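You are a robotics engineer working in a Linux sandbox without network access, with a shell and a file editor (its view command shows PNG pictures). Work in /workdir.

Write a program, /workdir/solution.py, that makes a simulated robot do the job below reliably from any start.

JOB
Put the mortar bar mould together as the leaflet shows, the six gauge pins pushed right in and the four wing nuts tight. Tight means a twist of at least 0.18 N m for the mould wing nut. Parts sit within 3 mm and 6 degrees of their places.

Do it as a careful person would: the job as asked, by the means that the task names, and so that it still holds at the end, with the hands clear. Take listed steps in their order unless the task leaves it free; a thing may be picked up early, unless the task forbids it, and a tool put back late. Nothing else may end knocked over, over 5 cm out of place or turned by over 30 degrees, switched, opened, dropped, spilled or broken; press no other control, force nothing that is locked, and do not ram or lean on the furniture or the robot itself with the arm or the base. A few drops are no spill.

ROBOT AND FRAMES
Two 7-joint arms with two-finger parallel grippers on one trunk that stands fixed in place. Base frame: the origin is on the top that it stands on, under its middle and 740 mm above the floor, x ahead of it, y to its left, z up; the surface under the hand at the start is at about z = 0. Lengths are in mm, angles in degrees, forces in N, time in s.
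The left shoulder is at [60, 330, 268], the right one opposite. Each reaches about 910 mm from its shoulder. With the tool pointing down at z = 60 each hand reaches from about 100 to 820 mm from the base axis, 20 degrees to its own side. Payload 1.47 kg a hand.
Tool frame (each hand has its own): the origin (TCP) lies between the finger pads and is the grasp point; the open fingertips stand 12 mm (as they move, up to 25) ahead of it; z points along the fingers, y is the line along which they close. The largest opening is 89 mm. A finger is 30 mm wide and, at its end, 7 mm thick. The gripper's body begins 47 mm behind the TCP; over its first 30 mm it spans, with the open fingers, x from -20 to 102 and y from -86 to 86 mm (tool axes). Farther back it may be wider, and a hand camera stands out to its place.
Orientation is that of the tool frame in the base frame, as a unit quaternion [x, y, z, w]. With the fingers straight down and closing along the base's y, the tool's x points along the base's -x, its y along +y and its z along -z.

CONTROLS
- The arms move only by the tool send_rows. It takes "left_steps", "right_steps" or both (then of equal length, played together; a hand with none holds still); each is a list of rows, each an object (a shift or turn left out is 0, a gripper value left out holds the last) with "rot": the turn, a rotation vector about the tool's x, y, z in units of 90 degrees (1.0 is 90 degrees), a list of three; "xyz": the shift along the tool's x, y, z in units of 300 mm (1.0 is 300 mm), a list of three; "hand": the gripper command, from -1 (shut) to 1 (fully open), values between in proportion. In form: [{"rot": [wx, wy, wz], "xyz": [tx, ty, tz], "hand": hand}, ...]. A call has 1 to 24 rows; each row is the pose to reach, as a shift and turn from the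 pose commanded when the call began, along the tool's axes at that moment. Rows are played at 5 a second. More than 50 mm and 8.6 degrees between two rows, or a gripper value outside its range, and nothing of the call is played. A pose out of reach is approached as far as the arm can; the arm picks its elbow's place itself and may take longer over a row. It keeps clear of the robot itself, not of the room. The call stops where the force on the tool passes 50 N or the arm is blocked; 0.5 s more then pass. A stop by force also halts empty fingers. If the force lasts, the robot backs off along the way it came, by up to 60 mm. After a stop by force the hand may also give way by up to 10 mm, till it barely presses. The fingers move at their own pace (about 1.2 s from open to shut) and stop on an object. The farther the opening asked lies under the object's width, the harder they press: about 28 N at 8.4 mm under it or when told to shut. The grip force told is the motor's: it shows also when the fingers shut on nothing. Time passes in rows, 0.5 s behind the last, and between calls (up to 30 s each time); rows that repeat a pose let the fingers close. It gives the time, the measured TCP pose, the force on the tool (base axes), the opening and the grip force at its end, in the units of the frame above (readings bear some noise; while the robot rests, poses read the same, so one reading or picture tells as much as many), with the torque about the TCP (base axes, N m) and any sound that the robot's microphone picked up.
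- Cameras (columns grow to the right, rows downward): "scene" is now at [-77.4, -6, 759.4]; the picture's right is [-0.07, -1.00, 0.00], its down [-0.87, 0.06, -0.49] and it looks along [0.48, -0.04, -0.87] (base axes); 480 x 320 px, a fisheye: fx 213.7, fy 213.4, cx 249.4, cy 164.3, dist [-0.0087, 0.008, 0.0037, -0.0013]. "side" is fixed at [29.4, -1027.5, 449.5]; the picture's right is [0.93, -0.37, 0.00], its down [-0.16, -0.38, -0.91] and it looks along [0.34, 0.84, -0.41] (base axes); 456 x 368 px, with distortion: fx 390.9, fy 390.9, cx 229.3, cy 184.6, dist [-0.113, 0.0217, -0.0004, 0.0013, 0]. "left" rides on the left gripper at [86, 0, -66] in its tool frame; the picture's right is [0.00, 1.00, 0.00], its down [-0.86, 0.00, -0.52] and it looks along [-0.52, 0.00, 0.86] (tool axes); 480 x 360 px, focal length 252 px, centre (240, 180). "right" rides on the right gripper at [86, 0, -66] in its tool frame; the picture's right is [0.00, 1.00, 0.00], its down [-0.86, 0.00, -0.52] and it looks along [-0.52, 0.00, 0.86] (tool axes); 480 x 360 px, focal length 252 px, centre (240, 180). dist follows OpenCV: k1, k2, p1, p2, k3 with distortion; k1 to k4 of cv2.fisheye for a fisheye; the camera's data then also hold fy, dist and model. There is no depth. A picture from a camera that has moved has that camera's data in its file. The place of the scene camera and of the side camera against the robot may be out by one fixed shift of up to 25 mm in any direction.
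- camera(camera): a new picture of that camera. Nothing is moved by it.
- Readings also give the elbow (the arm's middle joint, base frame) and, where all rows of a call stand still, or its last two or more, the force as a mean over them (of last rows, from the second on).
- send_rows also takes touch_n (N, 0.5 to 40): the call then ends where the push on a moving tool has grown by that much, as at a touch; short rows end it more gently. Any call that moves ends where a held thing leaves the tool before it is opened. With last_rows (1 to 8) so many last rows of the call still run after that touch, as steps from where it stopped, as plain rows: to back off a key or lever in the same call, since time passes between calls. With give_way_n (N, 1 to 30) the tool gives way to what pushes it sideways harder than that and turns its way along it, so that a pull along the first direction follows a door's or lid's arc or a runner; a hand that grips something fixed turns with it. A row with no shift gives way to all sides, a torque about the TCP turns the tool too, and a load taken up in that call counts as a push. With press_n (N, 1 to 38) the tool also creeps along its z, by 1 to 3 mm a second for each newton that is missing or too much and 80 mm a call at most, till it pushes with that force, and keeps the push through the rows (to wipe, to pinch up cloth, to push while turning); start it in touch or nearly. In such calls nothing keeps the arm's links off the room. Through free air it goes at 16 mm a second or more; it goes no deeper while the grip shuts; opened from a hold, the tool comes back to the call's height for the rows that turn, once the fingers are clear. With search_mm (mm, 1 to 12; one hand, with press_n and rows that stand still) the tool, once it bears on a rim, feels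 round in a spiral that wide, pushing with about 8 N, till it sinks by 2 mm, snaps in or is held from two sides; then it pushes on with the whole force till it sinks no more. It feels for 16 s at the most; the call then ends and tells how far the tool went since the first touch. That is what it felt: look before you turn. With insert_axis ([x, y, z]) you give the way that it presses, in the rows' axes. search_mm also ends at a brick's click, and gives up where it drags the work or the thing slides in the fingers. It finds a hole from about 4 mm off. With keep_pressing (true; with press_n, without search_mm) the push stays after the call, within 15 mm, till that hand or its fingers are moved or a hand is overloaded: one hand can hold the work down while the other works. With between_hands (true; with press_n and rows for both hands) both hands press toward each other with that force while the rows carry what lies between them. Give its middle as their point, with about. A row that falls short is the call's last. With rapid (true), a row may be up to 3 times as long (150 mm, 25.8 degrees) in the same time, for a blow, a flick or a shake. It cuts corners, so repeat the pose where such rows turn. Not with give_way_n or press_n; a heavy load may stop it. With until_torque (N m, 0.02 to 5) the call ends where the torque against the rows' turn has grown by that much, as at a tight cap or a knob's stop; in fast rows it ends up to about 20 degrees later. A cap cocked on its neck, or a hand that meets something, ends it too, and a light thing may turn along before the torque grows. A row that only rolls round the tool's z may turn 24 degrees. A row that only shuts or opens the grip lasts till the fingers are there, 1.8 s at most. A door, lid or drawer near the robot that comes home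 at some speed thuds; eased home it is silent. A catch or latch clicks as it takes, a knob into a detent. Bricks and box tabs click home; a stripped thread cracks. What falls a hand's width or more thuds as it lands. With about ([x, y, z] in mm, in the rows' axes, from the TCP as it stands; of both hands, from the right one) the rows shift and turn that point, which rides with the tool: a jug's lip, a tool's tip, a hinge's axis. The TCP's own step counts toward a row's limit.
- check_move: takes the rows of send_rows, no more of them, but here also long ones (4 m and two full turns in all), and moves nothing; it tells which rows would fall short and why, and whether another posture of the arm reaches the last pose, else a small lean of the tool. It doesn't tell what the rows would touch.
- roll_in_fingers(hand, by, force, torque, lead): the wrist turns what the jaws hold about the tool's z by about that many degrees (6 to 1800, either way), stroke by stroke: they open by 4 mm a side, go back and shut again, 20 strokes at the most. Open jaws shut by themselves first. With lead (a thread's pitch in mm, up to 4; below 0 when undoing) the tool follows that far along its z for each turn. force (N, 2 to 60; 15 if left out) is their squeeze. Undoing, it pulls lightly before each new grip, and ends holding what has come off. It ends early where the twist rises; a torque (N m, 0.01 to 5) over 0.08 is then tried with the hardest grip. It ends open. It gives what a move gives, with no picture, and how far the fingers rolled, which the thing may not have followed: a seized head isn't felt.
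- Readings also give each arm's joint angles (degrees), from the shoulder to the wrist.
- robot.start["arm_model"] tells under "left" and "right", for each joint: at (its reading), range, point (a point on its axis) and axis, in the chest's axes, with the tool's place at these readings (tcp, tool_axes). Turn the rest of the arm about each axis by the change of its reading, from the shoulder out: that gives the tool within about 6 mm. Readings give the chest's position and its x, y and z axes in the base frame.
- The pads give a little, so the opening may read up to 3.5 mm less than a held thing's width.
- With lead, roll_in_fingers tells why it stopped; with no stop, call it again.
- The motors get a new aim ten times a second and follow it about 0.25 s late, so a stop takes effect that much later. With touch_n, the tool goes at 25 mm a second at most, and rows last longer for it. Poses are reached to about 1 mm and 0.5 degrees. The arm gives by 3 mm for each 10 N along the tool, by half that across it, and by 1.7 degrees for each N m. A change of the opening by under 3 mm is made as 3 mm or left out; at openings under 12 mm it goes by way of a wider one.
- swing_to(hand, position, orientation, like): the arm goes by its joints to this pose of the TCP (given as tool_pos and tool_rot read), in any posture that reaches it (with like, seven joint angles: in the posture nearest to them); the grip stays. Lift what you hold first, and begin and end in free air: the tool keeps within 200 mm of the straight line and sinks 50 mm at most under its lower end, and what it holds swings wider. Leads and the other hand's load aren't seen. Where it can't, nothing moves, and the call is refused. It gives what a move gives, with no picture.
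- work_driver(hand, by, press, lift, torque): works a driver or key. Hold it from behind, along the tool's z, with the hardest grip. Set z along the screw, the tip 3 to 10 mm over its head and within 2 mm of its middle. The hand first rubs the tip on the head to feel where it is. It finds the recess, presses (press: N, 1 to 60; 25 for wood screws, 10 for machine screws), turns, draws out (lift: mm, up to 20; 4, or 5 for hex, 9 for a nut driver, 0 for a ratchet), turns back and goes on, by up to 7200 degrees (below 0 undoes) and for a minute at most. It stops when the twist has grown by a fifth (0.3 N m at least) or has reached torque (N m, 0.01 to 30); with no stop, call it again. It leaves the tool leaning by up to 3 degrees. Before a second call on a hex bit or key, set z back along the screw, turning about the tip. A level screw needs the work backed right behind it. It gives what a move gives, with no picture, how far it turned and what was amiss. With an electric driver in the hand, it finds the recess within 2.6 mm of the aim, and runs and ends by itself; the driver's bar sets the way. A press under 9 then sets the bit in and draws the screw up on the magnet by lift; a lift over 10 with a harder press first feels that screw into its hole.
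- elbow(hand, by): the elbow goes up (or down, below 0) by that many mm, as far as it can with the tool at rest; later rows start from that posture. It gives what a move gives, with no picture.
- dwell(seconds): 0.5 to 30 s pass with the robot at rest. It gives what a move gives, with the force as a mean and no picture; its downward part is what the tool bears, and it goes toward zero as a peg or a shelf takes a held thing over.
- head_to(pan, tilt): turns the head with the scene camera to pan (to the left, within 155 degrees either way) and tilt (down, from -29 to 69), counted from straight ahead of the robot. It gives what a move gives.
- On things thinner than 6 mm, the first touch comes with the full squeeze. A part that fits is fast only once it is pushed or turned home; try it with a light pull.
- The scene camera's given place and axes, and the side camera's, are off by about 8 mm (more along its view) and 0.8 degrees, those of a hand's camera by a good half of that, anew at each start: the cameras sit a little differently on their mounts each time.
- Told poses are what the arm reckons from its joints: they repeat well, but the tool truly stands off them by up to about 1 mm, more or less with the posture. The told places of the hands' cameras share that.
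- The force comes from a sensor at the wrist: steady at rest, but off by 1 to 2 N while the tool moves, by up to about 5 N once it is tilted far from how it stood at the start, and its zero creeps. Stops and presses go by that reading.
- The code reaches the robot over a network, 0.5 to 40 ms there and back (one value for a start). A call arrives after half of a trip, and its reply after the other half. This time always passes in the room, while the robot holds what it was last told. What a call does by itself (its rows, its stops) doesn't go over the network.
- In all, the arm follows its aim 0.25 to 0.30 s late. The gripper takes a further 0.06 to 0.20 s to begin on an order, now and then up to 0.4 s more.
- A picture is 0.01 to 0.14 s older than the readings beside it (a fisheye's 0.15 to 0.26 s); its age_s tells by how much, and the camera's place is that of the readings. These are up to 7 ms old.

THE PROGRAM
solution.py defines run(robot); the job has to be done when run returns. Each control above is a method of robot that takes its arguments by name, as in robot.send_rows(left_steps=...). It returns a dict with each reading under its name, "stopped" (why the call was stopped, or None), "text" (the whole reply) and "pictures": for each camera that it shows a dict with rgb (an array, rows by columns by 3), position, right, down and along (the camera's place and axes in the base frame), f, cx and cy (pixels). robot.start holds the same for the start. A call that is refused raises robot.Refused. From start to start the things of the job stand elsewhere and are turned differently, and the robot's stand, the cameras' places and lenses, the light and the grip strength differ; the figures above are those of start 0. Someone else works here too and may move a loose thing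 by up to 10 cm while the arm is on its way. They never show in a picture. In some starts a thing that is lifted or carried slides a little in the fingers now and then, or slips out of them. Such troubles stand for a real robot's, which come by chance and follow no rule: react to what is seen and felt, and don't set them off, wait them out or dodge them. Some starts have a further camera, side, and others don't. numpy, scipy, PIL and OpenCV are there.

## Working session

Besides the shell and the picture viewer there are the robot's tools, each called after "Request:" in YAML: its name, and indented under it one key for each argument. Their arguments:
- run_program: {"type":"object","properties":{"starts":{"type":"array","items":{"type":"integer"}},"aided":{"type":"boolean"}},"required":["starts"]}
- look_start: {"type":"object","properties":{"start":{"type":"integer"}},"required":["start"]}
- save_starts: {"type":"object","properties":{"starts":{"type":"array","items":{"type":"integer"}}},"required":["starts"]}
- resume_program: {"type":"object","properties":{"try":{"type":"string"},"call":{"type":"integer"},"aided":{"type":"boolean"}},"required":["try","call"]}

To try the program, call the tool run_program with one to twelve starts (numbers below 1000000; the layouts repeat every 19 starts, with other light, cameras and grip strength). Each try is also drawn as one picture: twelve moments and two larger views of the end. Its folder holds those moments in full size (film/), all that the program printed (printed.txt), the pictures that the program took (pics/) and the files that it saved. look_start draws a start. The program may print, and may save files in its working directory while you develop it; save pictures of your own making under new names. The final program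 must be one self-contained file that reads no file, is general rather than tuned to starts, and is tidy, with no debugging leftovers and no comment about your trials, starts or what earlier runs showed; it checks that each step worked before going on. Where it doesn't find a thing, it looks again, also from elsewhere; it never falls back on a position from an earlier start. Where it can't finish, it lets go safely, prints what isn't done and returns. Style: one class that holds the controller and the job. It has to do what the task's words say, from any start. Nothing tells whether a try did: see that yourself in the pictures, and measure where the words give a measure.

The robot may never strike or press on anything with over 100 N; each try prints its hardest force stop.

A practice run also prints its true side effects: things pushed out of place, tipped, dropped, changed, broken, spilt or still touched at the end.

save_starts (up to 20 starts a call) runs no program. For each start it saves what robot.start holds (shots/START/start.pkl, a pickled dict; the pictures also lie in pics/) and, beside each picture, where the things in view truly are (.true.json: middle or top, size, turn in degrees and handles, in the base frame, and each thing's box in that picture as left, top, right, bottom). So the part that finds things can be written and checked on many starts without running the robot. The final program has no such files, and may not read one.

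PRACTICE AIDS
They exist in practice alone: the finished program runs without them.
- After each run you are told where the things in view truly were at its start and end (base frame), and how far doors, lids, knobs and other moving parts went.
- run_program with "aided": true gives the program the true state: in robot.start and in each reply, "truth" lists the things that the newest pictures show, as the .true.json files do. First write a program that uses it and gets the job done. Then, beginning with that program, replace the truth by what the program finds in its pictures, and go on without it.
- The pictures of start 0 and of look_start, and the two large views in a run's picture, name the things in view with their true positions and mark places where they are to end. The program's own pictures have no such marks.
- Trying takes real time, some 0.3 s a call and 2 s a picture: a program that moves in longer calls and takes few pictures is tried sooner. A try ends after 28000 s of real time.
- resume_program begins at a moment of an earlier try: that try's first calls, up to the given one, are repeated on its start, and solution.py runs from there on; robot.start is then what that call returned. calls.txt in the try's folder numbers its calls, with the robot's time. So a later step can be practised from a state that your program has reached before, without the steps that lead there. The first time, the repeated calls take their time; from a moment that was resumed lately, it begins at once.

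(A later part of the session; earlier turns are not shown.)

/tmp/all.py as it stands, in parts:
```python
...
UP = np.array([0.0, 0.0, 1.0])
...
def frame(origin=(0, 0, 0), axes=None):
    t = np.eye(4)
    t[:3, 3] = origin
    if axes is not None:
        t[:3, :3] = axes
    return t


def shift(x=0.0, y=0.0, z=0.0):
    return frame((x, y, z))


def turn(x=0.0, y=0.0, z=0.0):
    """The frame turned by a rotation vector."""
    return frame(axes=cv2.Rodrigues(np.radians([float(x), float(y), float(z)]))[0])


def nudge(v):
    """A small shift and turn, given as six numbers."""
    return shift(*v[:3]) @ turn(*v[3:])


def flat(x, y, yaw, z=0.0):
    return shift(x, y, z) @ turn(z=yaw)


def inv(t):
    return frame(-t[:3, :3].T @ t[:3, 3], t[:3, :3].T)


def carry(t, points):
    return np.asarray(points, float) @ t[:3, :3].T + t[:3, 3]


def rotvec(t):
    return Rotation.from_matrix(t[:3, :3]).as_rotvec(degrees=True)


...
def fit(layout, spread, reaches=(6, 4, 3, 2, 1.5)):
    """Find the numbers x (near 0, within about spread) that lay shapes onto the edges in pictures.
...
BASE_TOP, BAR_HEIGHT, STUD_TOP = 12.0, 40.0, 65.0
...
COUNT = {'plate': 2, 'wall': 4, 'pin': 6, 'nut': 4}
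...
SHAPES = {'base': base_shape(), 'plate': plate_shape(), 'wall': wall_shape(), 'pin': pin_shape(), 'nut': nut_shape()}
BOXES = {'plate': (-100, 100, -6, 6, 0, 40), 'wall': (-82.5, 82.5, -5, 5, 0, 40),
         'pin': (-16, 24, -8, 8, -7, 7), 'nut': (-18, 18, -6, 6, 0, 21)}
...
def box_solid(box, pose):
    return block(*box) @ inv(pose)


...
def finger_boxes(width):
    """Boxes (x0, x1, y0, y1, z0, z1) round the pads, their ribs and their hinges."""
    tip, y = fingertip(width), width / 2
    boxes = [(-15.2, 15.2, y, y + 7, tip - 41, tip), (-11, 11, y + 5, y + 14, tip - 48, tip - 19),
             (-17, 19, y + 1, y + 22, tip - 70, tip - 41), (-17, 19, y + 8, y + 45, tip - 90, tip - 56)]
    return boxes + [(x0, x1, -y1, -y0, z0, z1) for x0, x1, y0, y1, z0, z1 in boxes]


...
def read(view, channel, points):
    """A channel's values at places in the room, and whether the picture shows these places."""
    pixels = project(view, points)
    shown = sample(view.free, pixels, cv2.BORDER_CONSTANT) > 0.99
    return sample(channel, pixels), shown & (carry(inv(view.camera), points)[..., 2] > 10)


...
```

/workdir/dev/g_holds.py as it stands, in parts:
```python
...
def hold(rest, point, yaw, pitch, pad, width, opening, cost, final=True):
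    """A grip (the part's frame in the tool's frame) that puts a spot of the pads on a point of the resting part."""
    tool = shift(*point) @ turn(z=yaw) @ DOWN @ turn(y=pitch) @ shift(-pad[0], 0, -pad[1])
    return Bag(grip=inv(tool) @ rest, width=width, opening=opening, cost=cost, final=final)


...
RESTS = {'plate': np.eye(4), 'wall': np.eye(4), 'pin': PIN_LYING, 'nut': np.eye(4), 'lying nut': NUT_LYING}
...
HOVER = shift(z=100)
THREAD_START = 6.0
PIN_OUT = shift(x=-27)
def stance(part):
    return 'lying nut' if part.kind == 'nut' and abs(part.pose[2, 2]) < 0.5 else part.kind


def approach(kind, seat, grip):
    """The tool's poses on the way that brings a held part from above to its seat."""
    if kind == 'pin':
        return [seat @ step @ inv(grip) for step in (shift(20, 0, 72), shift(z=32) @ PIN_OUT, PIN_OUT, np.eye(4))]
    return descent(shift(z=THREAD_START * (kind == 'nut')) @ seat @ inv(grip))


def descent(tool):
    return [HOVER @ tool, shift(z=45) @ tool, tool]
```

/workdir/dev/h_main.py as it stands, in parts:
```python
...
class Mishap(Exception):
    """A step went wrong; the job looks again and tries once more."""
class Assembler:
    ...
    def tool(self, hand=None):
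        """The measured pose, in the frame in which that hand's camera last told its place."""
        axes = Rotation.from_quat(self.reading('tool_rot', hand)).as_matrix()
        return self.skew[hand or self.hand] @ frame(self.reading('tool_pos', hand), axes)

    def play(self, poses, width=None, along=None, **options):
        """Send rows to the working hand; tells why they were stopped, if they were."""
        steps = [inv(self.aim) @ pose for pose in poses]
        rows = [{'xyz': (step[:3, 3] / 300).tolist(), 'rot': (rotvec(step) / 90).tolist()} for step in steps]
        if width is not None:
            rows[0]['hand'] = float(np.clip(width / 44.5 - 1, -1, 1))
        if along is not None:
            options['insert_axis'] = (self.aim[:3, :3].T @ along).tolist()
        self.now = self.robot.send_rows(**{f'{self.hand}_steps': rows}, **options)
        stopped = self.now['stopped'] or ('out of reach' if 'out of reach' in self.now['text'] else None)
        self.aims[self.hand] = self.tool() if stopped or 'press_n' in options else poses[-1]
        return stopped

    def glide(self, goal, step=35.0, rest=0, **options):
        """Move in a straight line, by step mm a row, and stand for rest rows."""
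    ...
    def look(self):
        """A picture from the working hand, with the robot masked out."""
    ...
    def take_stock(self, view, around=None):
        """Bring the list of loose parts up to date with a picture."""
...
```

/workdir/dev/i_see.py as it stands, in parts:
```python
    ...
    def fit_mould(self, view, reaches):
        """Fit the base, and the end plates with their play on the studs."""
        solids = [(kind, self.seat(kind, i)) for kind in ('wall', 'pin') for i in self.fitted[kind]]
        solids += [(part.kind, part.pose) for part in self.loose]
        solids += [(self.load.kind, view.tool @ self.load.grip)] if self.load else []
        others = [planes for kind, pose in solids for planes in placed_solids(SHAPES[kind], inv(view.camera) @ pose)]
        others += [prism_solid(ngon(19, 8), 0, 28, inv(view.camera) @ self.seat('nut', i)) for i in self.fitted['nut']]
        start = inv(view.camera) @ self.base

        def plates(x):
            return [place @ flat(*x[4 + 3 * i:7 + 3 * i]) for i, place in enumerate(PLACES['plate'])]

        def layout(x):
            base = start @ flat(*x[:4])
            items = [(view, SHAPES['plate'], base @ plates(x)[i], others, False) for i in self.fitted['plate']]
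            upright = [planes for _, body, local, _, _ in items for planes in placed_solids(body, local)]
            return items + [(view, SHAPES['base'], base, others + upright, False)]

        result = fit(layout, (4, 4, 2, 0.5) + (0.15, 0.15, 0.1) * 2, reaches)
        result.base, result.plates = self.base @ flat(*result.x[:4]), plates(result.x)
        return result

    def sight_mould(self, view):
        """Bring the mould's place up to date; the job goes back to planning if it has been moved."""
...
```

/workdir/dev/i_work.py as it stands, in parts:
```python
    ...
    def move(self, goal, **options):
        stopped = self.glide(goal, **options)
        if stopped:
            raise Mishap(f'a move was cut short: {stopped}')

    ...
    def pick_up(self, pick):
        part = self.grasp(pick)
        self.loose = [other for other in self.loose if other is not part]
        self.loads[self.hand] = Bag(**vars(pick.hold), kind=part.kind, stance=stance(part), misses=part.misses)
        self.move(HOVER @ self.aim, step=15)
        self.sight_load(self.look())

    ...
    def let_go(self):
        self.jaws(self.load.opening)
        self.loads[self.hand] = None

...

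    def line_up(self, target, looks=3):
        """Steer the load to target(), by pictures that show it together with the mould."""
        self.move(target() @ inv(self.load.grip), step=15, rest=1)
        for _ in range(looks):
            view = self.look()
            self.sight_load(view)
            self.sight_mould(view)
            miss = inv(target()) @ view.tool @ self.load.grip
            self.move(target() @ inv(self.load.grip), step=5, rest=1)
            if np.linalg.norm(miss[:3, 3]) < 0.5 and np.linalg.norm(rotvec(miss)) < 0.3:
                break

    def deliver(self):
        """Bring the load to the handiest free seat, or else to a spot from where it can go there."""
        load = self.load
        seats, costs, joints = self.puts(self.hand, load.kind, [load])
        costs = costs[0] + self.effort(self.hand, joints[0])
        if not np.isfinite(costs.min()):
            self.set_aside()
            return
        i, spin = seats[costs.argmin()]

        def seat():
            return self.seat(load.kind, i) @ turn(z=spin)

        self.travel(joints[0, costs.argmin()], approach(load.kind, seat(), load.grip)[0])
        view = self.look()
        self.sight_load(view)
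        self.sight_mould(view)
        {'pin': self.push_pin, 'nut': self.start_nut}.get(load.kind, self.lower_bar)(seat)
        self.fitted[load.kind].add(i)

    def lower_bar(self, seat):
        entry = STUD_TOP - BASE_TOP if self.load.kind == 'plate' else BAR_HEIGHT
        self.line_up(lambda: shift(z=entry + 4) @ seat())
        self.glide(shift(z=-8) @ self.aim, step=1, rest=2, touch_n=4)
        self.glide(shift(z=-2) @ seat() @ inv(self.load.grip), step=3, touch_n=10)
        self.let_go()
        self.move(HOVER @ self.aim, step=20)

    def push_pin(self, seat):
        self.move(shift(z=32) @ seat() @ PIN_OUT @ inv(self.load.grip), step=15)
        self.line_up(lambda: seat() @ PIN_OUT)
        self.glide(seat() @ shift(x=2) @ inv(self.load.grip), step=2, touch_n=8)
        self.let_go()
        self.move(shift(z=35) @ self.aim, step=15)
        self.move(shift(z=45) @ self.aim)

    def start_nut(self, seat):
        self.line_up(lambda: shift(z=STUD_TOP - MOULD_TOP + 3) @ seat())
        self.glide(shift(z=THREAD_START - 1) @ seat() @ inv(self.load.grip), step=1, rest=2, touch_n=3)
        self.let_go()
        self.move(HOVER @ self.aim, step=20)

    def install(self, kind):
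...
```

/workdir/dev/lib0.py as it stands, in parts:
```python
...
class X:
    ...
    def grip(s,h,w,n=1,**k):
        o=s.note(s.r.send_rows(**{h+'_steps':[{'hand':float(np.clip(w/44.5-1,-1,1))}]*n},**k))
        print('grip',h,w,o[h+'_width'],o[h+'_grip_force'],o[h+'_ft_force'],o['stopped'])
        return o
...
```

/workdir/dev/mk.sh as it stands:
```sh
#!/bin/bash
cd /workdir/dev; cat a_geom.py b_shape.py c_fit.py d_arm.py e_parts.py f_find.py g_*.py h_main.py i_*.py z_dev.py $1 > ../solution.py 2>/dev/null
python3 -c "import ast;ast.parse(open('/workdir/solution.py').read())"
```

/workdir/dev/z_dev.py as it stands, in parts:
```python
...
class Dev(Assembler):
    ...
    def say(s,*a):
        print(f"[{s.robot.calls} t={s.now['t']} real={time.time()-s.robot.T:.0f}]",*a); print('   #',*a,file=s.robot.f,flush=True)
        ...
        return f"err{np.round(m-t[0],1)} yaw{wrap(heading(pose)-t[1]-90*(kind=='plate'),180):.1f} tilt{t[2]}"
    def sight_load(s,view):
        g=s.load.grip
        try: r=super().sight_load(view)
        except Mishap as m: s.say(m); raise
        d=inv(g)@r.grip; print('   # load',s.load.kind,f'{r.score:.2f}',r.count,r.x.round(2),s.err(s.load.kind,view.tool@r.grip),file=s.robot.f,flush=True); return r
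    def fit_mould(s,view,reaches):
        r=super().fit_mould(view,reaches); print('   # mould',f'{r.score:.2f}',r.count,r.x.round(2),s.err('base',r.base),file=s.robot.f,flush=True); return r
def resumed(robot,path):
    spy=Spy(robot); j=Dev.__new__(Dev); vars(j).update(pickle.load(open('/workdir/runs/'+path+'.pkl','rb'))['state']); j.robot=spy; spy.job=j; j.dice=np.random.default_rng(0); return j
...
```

```bash
cd /workdir/dev; python3 - <<'E'
s=open('g_holds.py').read()
s=s.replace('''    return descent(shift(z=THREAD_START * (kind == 'nut')) @ seat @ inv(grip))
''','''    if kind == 'nut':
        return descent(shift(z=THREAD_START) @ seat @ inv(grip))
    # From a little aside and toward the camera, the bar doesn't hide what it has to go onto.
    aside = shift(30 * np.sign(grip[0, 0]), 24, 76)
    return [seat @ step @ inv(grip) for step in (aside, shift(z=60), np.eye(4))]
''')
open('g_holds.py','w').write(s)
s=open('i_see.py').read()
s=s.replace('''        start = inv(view.camera) @ self.base
''','''        level = shift(z=-self.base[2, 3]) @ self.base
        start = inv(view.camera) @ level
''').replace("(4, 4, 2, 0.5) + (0.15, 0.15, 0.1) * 2","(4, 4, 2, 0.15) + (0.3, 0.3, 0.15) * 2").replace("self.base @ flat(*result.x[:4])","level @ flat(*result.x[:4])")
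a=s.index('    def sight_load')
s=s[:a]+'''    def fit_load(self, view, grip, spread, reaches=(6, 4, 3, 2, 1.5)):
        """Fit the load between the fingers, free to shift along the level axes and to turn about the pads."""
        mount = inv(view.camera) @ view.tool
        fingers = [box_solid(box, mount) for box in finger_boxes(view.width)]
        pivot = frame(self.load.pad, (self.load.grip @ inv(RESTS[self.load.stance]))[:3, :3])

        def moved(x):
            return pivot @ nudge(x) @ inv(pivot) @ grip

        result = fit(lambda x: [(view, SHAPES[self.load.kind], mount @ moved(x), fingers, False)], spread, reaches)
        result.grip = moved(result.x)
        return result

    def sight_load(self, view):
        """Find how the load sits between the fingers, where it may have slid or swivelled."""
        load = self.load
        result = self.fit_load(view, load.grip @ inv(load.bias), load.play)
        if result.score < 0.5:
            raise Mishap(f'the {load.kind} is not seen between the fingers')
        load.grip = result.grip @ load.bias
        return result
'''
s=s.replace('''    def fit_load(self, view, grip, spread, reaches=(6, 4, 3, 2, 1.5)):
        """Fit the load between the fingers, free to shift along the level axes and to turn about the pads."""
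        mount = inv(view.camera) @ view.tool
        fingers = [box_solid(box, mount) for box in finger_boxes(view.width)]
        pivot = frame(self.load.pad, (self.load.grip @ inv(RESTS[self.load.stance]))[:3, :3])

        def moved(x):
            return pivot @ nudge(x) @ inv(pivot) @ grip
''','''    def fit_load(self, view, grip, spread, pitch=0.0, reaches=(6, 4, 3, 2, 1.5)):
        """Fit the load between the fingers; spread is about the pads, in the tool's axes less that pitch."""
        mount = inv(view.camera) @ view.tool
        fingers = [box_solid(box, mount) for box in finger_boxes(view.width)]
        pivot = shift(self.load.pad[0], 0, self.load.pad[1]) @ turn(y=-pitch)

        def moved(x):
            return pivot @ nudge(x) @ inv(pivot) @ grip
''').replace("load.play)","LOOSE_FIT)")
s+='''
    def note_grip(self):
        """While the load still rests on the bench its height and pitch are known, which trues later fits."""
        view, load = self.look(), self.load
        resting = self.fit_load(view, load.grip, (2, 0.3, 0.001, 0.001, 0.001, 0.2), load.pitch)
        if resting.score > 0.5:
            load.grip = resting.grip
            load.bias = inv(self.fit_load(view, load.grip, LOOSE_FIT).grip) @ load.grip
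        return resting
'''
open('i_see.py','w').write(s)
s=open('g_holds.py').read()
s=s.replace("return Bag(grip=inv(tool) @ rest, width","return Bag(grip=inv(tool) @ rest, pad=pad, pitch=pitch, width").replace("THREAD_START =","LOOSE_FIT = (1, 0.05, 0.3, 0.02, 0.5, 0.05)\nTHREAD_START =")
open('g_holds.py','w').write(s)
s=open('i_work.py').read()
s=s.replace('''stance=stance(part), misses=part.misses)
''','''stance=stance(part), misses=part.misses,
                                    bias=np.eye(4))
        self.load.grip = inv(self.tool()) @ part.pose
        self.note_grip()
''')
a=s.index('    def line_up'); b=s.index('    def deliver')
s=s[:a]+'''    def line_up(self, target, back, watch=True):
        """Steer the load to target(), always coming from back, so that the joints' friction errs the same way."""
        for _ in range(4):
            goal = target() @ inv(self.load.grip)
            self.move(shift(*back) @ goal, step=15)
            self.move(goal, step=3, rest=1)
            view = self.look()
            self.sight_load(view)
            if watch:
                self.sight_mould(view)
            miss = inv(target()) @ view.tool @ self.load.grip
            print('   # miss', miss[:3, 3].round(2), rotvec(miss).round(2), file=self.robot.f)
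            ends = [(x, 0, 0) for x in BOXES[self.load.kind][:2]]
            if np.abs(carry(miss, ends) - ends)[:, :2].max() < 0.35 and abs(miss[2, 3]) < 0.5:
                break

'''+s[b:]
a=s.index('    def lower_bar'); b=s.index('    def push_pin')
s=s[:a]+'''    def lower_bar(self, seat):
        entry = STUD_TOP - BASE_TOP if self.load.kind == 'plate' else BAR_HEIGHT
        self.line_up(lambda: shift(z=entry + 3) @ seat(), 8 * UP, self.load.kind == 'wall')
        self.glide(shift(z=-7) @ self.aim, step=1, rest=2)
        self.glide(shift(z=-entry + 2) @ self.aim, step=2.5, give_way_n=1.5, touch_n=12)
        self.let_go()
        self.move(HOVER @ self.aim, step=20)

'''+s[b:]
s=s.replace("self.line_up(lambda: seat() @ PIN_OUT)","self.line_up(lambda: seat() @ PIN_OUT, -5 * seat()[:3, 0])").replace("MOULD_TOP + 3) @ seat())","MOULD_TOP + 3) @ seat(), 8 * UP)")
open('i_work.py','w').write(s)
s=open('h_main.py').read()
s=s.replace("if stopped or 'press_n' in options else","if stopped or options.keys() & {'press_n', 'give_way_n'} else")
open('h_main.py','w').write(s)
s=open('z_dev.py').read()
s=s.replace("    def fit_mould(s","    def note_grip(s):\n        r=super().note_grip(); b=s.load.bias; print('   # note',f'{r.score:.2f}',r.count,r.x.round(2),'bias',b[:3,3].round(2),rotvec(b).round(2),file=s.robot.f)\n    def fit_mould(s")
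open('z_dev.py','w').write(s)
E
cat > r3.py <<'E'
def run(robot):
    j=resumed(robot,'010_start0/v015'); j.take_stock(j.look())
    for k in COUNT: j.install(k); j.say('done',k)
E
./mk.sh r3.py
```

```text
(no output)
```

Request:
resume_program:
  try: "010_start0"
  call: 49
  aided: true

```text
start 0: the program crashed; ended at 93 s after 16 calls; force stops 0; side effects: bar end0 is still touched; picture: runs/014_start0/film.png
truly, at the start (base frame, mm): mould base middle [313.0, -81.0, 33.0], turned 82.0 degrees; end plate middle [260.0, 227.0, 20.0], turned -12.0 degrees; gauge pin middle [326.0, 273.0, 7.0], turned -171.0 degrees; gauge pin middle [471.0, 72.0, 7.0], turned -44.0 degrees; gauge pin middle [408.0, 101.0, 7.0], turned -147.0 degrees; mould wall middle [123.0, 64.0, 20.0], turned 114.0 degrees; mould wall middle [579.0, 220.0, 20.0], turned 80.0 degrees; end plate middle [135.0, -508.0, 20.0], turned 166.0 degrees; gauge pin middle [295.0, -392.0, 7.0], turned 110.0 degrees; gauge pin middle [484.0, -285.0, 7.0], turned -114.0 degrees; gauge pin middle [476.0, -349.0, 7.0], turned 177.0 degrees; mould wall middle [325.0, -512.0, 20.0], turned 71.0 degrees; mould wall middle [258.0, -277.0, 20.0], turned -16.0 degrees; mould wing nut middle [478.0, -64.0, 6.0], turned -139.0 degrees; mould wing nut middle [421.0, 162.0, 11.0], turned -93.0 degrees; mould wing nut middle [489.0, -218.0, 6.0], turned 91.0 degrees
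truly, at the end (base frame, mm): mould base middle [313.0, -81.0, 33.0], turned 82.0 degrees; end plate middle [259.0, 226.0, 120.0], turned -12.0 degrees; gauge pin middle [326.0, 273.0, 7.0], turned -171.0 degrees; gauge pin middle [471.0, 72.0, 7.0], turned -44.0 degrees; gauge pin middle [408.0, 101.0, 7.0], turned -147.0 degrees; mould wall middle [123.0, 64.0, 20.0], turned 114.0 degrees; mould wall middle [579.0, 220.0, 20.0], turned 80.0 degrees; end plate middle [135.0, -508.0, 20.0], turned 166.0 degrees; gauge pin middle [295.0, -392.0, 7.0], turned 110.0 degrees; gauge pin middle [484.0, -285.0, 7.0], turned -114.0 degrees; gauge pin middle [476.0, -349.0, 7.0], turned 177.0 degrees; mould wall middle [325.0, -512.0, 20.0], turned 71.0 degrees; mould wall middle [258.0, -277.0, 20.0], turned -16.0 degrees; mould wing nut middle [478.0, -64.0, 6.0], turned -139.0 degrees; mould wing nut middle [421.0, 162.0, 11.0], turned -93.0 degrees; mould wing nut middle [489.0, -218.0, 6.0], turned 91.0 degrees
[16 t=92.7 real=21] the plate is not seen between the fingers
Traceback (most recent call last):
  File "solution.py", line 1781, in run
    for k in COUNT: j.install(k); j.say('done',k)
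                    ~~~~~~~~~^^^
  File "solution.py", line 1720, in install
    self.pick_up(pick)
    ~~~~~~~~~~~~^^^^^^
  File "solution.py", line 1628, in pick_up
    self.sight_load(self.look())
    ~~~~~~~~~~~~~~~^^^^^^^^^^^^^
  File "solution.py", line 1765, in sight_load
    try: r=super().sight_load(view)
           ~~~~~~~~~~~~~~~~~~^^^^^^
  File "solution.py", line 1553, in sight_load
    raise Mishap(f'the {load.kind} is not seen between the fingers')
<run_path>.Mishap: the plate is not seen between the fingers
```

```bash
cd /workdir; ls; ls dev; wc -l dev/*.py; cat dev/mk.sh dev/tr.sh
```

```text
dev
pics
runs
shots
solution.py
start0
sum.txt
tools_sum.py
a_geom.py
b_shape.py
c_fit.py
d_arm.py
dbg.py
e1.py
e2.py
e3.py
e4.py
e5.py
e6.py
e_parts.py
f_find.py
g_holds.py
h_main.py
i_plan.py
i_see.py
i_work.py
leaf.npy
leaflets.pkl
lib0.py
lib1.py
m1.py
m10.py
m2.py
m3.py
m4.py
m5.py
m6.py
m7.py
m8.py
m9.py
mk.sh
r1.py
r2.py
r3.py
sheet.py
t1.py
t2.py
t3.py
t4.py
t4lib.py
t5.py
t6.py
tr.sh
v.py
z_dev.py
    81 dev/a_geom.py
    77 dev/b_shape.py
    93 dev/c_fit.py
   116 dev/d_arm.py
    31 dev/dbg.py
    26 dev/e1.py
    26 dev/e2.py
     7 dev/e3.py
    14 dev/e4.py
    16 dev/e5.py
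    27 dev/e6.py
   190 dev/e_parts.py
   314 dev/f_find.py
    85 dev/g_holds.py
   430 dev/h_main.py
   113 dev/i_plan.py
    65 dev/i_see.py
   157 dev/i_work.py
    56 dev/lib0.py
    63 dev/lib1.py
    13 dev/m1.py
    35 dev/m10.py
    13 dev/m2.py
    43 dev/m3.py
    29 dev/m4.py
    12 dev/m5.py
     5 dev/m6.py
    19 dev/m7.py
    22 dev/m8.py
    14 dev/m9.py
     7 dev/r1.py
     8 dev/r2.py
     3 dev/r3.py
    17 dev/sheet.py
    14 dev/t1.py
    16 dev/t2.py
    10 dev/t3.py
    40 dev/t4.py
    14 dev/t4lib.py
    19 dev/t5.py
     9 dev/t6.py
    19 dev/v.py
    57 dev/z_dev.py
  2425 total
#!/bin/bash
cd /workdir/dev; cat a_geom.py b_shape.py c_fit.py d_arm.py e_parts.py f_find.py g_*.py h_main.py i_*.py z_dev.py $1 > ../solution.py 2>/dev/null
python3 -c "import ast;ast.parse(open('/workdir/solution.py').read())"
#!/bin/bash
# tr.sh run from to : compact trace
awk -v a=${2:-0} -v b=${3:-99999} '/^[0-9]/{n=$1} n>=a&&n<=b' /workdir/runs/$1/trace.txt | sed -E "s/ q \[[^]]*\]//; s/send_rows //; s/camera (left|right) //; s/\{\} //; s/, /,/g; s/'//g; s/ +/ /g" | cut -c1-${W:-170}
```

```bash
cd /workdir/dev; cat a_geom.py b_shape.py c_fit.py
```

```text
"""Assemble the mortar bar mould: end plates, walls, gauge pins and wing nuts, in the leaflet's order."""
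import itertools
from types import SimpleNamespace as Bag

import cv2
import numpy as np
from scipy import ndimage
from scipy.spatial.transform import Rotation

# ---------------------------------------------------------------- frames (4 x 4, mm and degrees)

UP = np.array([0.0, 0.0, 1.0])


def unit(v):
    v = np.asarray(v, float)
    return v / np.maximum(np.linalg.norm(v, axis=-1, keepdims=True), 1e-9)


def wrap(angle, period=360.0):
    return (angle + period / 2) % period - period / 2


def frame(origin=(0, 0, 0), axes=None):
    t = np.eye(4)
    t[:3, 3] = origin
    if axes is not None:
        t[:3, :3] = axes
    return t


def shift(x=0.0, y=0.0, z=0.0):
    return frame((x, y, z))


def turn(x=0.0, y=0.0, z=0.0):
    """The frame turned by a rotation vector."""
    return frame(axes=cv2.Rodrigues(np.radians([float(x), float(y), float(z)]))[0])


def nudge(v):
    """A small shift and turn, given as six numbers."""
    return shift(*v[:3]) @ turn(*v[3:])


def flat(x, y, yaw, z=0.0):
    return shift(x, y, z) @ turn(z=yaw)


def inv(t):
    return frame(-t[:3, :3].T @ t[:3, 3], t[:3, :3].T)


def carry(t, points):
    return np.asarray(points, float) @ t[:3, :3].T + t[:3, 3]


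def rotvec(t):
    return Rotation.from_matrix(t[:3, :3]).as_rotvec(degrees=True)


def heading(t):
    return float(np.degrees(np.arctan2(t[1, 0], t[0, 0])))


def gap(a, b):
    return float(np.linalg.norm(a[:3, 3] - b[:3, 3]))


def swing_angle(a, b):
    return float(np.linalg.norm(rotvec(inv(a) @ b)))


def blend(a, b, share):
    t = a @ turn(*(share * rotvec(inv(a) @ b)))
    t[:3, 3] = a[:3, 3] + share * (b[:3, 3] - a[:3, 3])
    return t


DOWN = turn(x=180)

# ---------------------------------------------------------------- shapes: edges to look for, solids that hide them

def shape(lines=(), solids=(), rods=(), step=3.0):
    """lines: straight edges; solids: convex bodies as planes; rods: (end, end, radius) with an outline."""
    points, tangents, owner = [np.zeros((0, 3))], [np.zeros((0, 3))], [np.zeros(0, int)]
    for i, (a, b) in enumerate(lines):
        a, b = np.array(a, float), np.array(b, float)
        n = max(1, int(round(np.linalg.norm(b - a) / step)))
        points.append(a + np.outer((np.arange(n) + 0.5) / n, b - a))
        tangents.append(np.tile(unit(b - a), (n, 1)))
        owner.append(np.full(n, i))
    return Bag(points=np.vstack(points), tangents=np.vstack(tangents), owner=np.concatenate(owner),
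               solids=list(solids), rods=list(rods), step=step)


def loop(corners):
    return list(zip(corners, np.roll(corners, -1, axis=0)))


def ngon(radius, n, phase=0.0):
    a = np.radians(phase) + 2 * np.pi * np.arange(n) / n
    return radius * np.column_stack([np.cos(a), np.sin(a)])


def rect(x0, x1, y0, y1):
    return np.array([(x0, y0), (x1, y0), (x1, y1), (x0, y1)], float)


def lift(outline, z, t=np.eye(4)):
    return carry(t, np.column_stack([outline, np.full(len(outline), z)]))


def prism_lines(outline, z0, z1, t=np.eye(4)):
    low, high = lift(outline, z0, t), lift(outline, z1, t)
    return loop(low) + loop(high) + list(zip(low, high))


def prism_solid(outline, z0, z1, t=np.eye(4)):
    """The planes (inside: n.p + d < 0) of a convex, anticlockwise outline drawn out along z."""
    side = np.roll(outline, -1, axis=0) - outline
    normals = unit(np.column_stack([side[:, 1], -side[:, 0], np.zeros(len(side))]))
    planes = np.column_stack([normals, -np.sum(normals[:, :2] * outline, axis=1)])
    return np.vstack([planes, (0, 0, 1, -z1), (0, 0, -1, z0)]) @ inv(t)


def placed_solids(body, t):
    back = inv(t)
    return [planes @ back for planes in body.solids]


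def hidden(points, eye, solids, margin=-0.25):
    """Which points have one of the solids (grown by margin) between them and the eye."""
    result = np.zeros(len(points), bool)
    for planes in solids:
        start = points @ planes[:, :3].T + planes[:, 3] - margin
        rate = (eye - points) @ planes[:, :3].T
        cut = -start / np.where(np.abs(rate) < 1e-9, 1e-9, rate)
        enter = np.where(rate < 0, cut, 0.0).max(axis=1)
        leave = np.where(rate >= 0, cut, 1.0).min(axis=1)
        result |= np.maximum(enter, 0.0) < np.minimum(leave, 1.0)
    return result


def outline_samples(body, eye):
    """The body's edge points and directions, with the outlines of its rods as seen from eye."""
    points, tangents, owner = [body.points], [body.tangents], [body.owner]
    for i, (a, b, radius) in enumerate(body.rods):
        a, b = np.array(a, float), np.array(b, float)
        n = max(2, int(round(np.linalg.norm(b - a) / body.step)))
        axis = a + np.outer((np.arange(n) + 0.5) / n, b - a)
        side = unit(np.cross(b - a, eye - a)) * radius
        for k, sign in enumerate((1, -1)):
            points.append(axis + sign * side)
            tangents.append(np.tile(unit(b - a), (n, 1)))
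            owner.append(np.full(n, 10000 + 2 * i + k))
    return np.vstack(points), np.vstack(tangents), np.concatenate(owner)

# ---------------------------------------------------------------- pictures and fitting shapes to them

def project(view, points, camera=None):
    local = carry(inv(view.camera if camera is None else camera), points)
    depth = np.maximum(local[..., 2:], 1e-3)
    if view.dist is None:
        return local[..., :2] / depth * view.f + view.centre
    radius = np.maximum(np.linalg.norm(local[..., :2], axis=-1, keepdims=True), 1e-9)
    angle = np.arctan2(radius, local[..., 2:])
    bent = angle * (1 + sum(k * angle ** (2 * i + 2) for i, k in enumerate(view.dist)))
    return local[..., :2] / radius * bent * view.f + view.centre


def on_plane(view, pixels, z):
    """Where the rays of a hand camera's pixels meet a level plane."""
    pixels = np.asarray(pixels, float)
    rays = np.concatenate([(pixels - view.centre) / view.f, np.ones(pixels.shape[:-1] + (1,))], axis=-1)
    rays = rays @ view.camera[:3, :3].T
    return view.camera[:3, 3] + rays * (z - view.camera[2, 3]) / np.minimum(rays[..., 2:], -1e-3)


def sample(image, pixels, border=cv2.BORDER_REPLICATE):
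    """Bilinear values of an image at an array of pixel places."""
    places = np.clip(pixels, -999, 9999).astype(np.float32).reshape(-1, 2)
    count = len(places)
    places = np.vstack([places, np.zeros((-count % 256 or 256 * (count == 0), 2), np.float32)])
    values = cv2.remap(image, places.reshape(-1, 256, 2), None, cv2.INTER_LINEAR, borderMode=border)
    return values.reshape((-1,) + image.shape[2:])[:count].reshape(pixels.shape[:-1] + image.shape[2:])


def seen_edges(view, body, local, blockers=(), own=False):
    """The edge samples of a body at local (in the camera's frame) that nothing hides."""
    eye = inv(local)[:3, 3]
    points, tangents, owner = outline_samples(body, eye)
    keep = ~hidden(points, eye, body.solids) & (carry(local, points)[:, 2] > 15)
    keep &= ~hidden(carry(local, points), np.zeros(3), blockers, margin=0.6)
    pixels = project(view, carry(local, points), np.eye(4))
    along = project(view, carry(local, points + tangents), np.eye(4)) - pixels
    keep &= np.all((pixels > 2) & (pixels < np.array(view.image.shape[1::-1]) - 3), axis=1)
    keep &= np.linalg.norm(along, axis=1) > 0.25 * view.f[0] / np.maximum(carry(local, points)[:, 2], 1)
    if not own:
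        keep &= sample(view.free, pixels) > 0.99
    along = unit(along[keep])
    return Bag(points=points[keep], pixels=pixels[keep], along=along, owner=owner[keep],
               across=along[:, ::-1] * (1, -1))


def find_edges(view, edges, reach):
    """For each edge sample: how far across it the picture's edge lies (px), and that edge's contrast."""
    offsets = np.arange(-reach - 1, reach + 1.01, 0.5)
    places = edges.pixels[:, None] + offsets[None, :, None] * edges.across[:, None]
    profile = sum(sample(view.image, places + k * edges.along[:, None]) for k in (-1, 0, 1)) / 3
    slope = np.linalg.norm(profile[:, 2:] - profile[:, :-2], axis=2) / np.sqrt(3)
    offsets = offsets[1:-1]
    left, middle, right = slope[:, :-2], slope[:, 1:-1], slope[:, 2:]
    merit = np.where((middle >= left) & (middle > right), np.sqrt(middle), 0.0)
    merit *= np.exp(-0.5 * (offsets[1:-1] / (0.7 * reach)) ** 2)
    best = merit.argmax(axis=1)
    rows = np.arange(len(best))
    a, b, c = left[rows, best], middle[rows, best], right[rows, best]
    found = offsets[1:-1][best] + 0.25 * np.clip((a - c) / np.minimum(a - 2 * b + c, -1e-6), -1, 1)
    return found, np.where(merit[rows, best] > 0, b, 0.0)


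def fit(layout, spread, reaches=(6, 4, 3, 2, 1.5)):
    """Find the numbers x (near 0, within about spread) that lay shapes onto the edges in pictures.

    layout(x) lists (view, shape, its frame as seen from the camera, solids in the way, is it the hand itself).
    """
    spread = np.asarray(spread, float)
    x = np.zeros(len(spread))
    for reach in reaches:
        items = layout(x)
        moved = [layout(x + 0.02 * step) for step in np.eye(len(x))]
        jacobian, miss, weight = [], [], []
        for i, (view, body, local, blockers, own) in enumerate(items):
            edges = seen_edges(view, body, local, blockers, own)
            found, contrast = find_edges(view, edges, reach)
            columns = [project(view, carry(m[i][2], edges.points), np.eye(4)) - edges.pixels for m in moved]
            jacobian.append(np.sum(np.array(columns) * edges.across, axis=2).T / 0.02)
            miss.append(found)
            weight.append(np.clip((contrast - 1.5) / 6, 0, 1))
        jacobian, miss, weight = np.vstack(jacobian), np.concatenate(miss), np.concatenate(weight)
        step = np.zeros(len(x))
        for scale in (1.0, 0.6, 0.4, 0.3):
            w = weight / (1 + ((miss - jacobian @ step) / (scale * reach)) ** 2) ** 2
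            normal = jacobian.T @ (jacobian * w[:, None]) + np.diag(1 / spread ** 2)
            step = np.linalg.solve(normal, jacobian.T @ (w * miss) - x / spread ** 2)
        x = x + step
    support = weight * (np.abs(miss - jacobian @ step) < 0.9)
    return Bag(x=x, count=len(miss), score=float(support.sum() / max(len(miss), 10)),
               doubt=np.sqrt(np.diag(np.linalg.inv(normal))))
```

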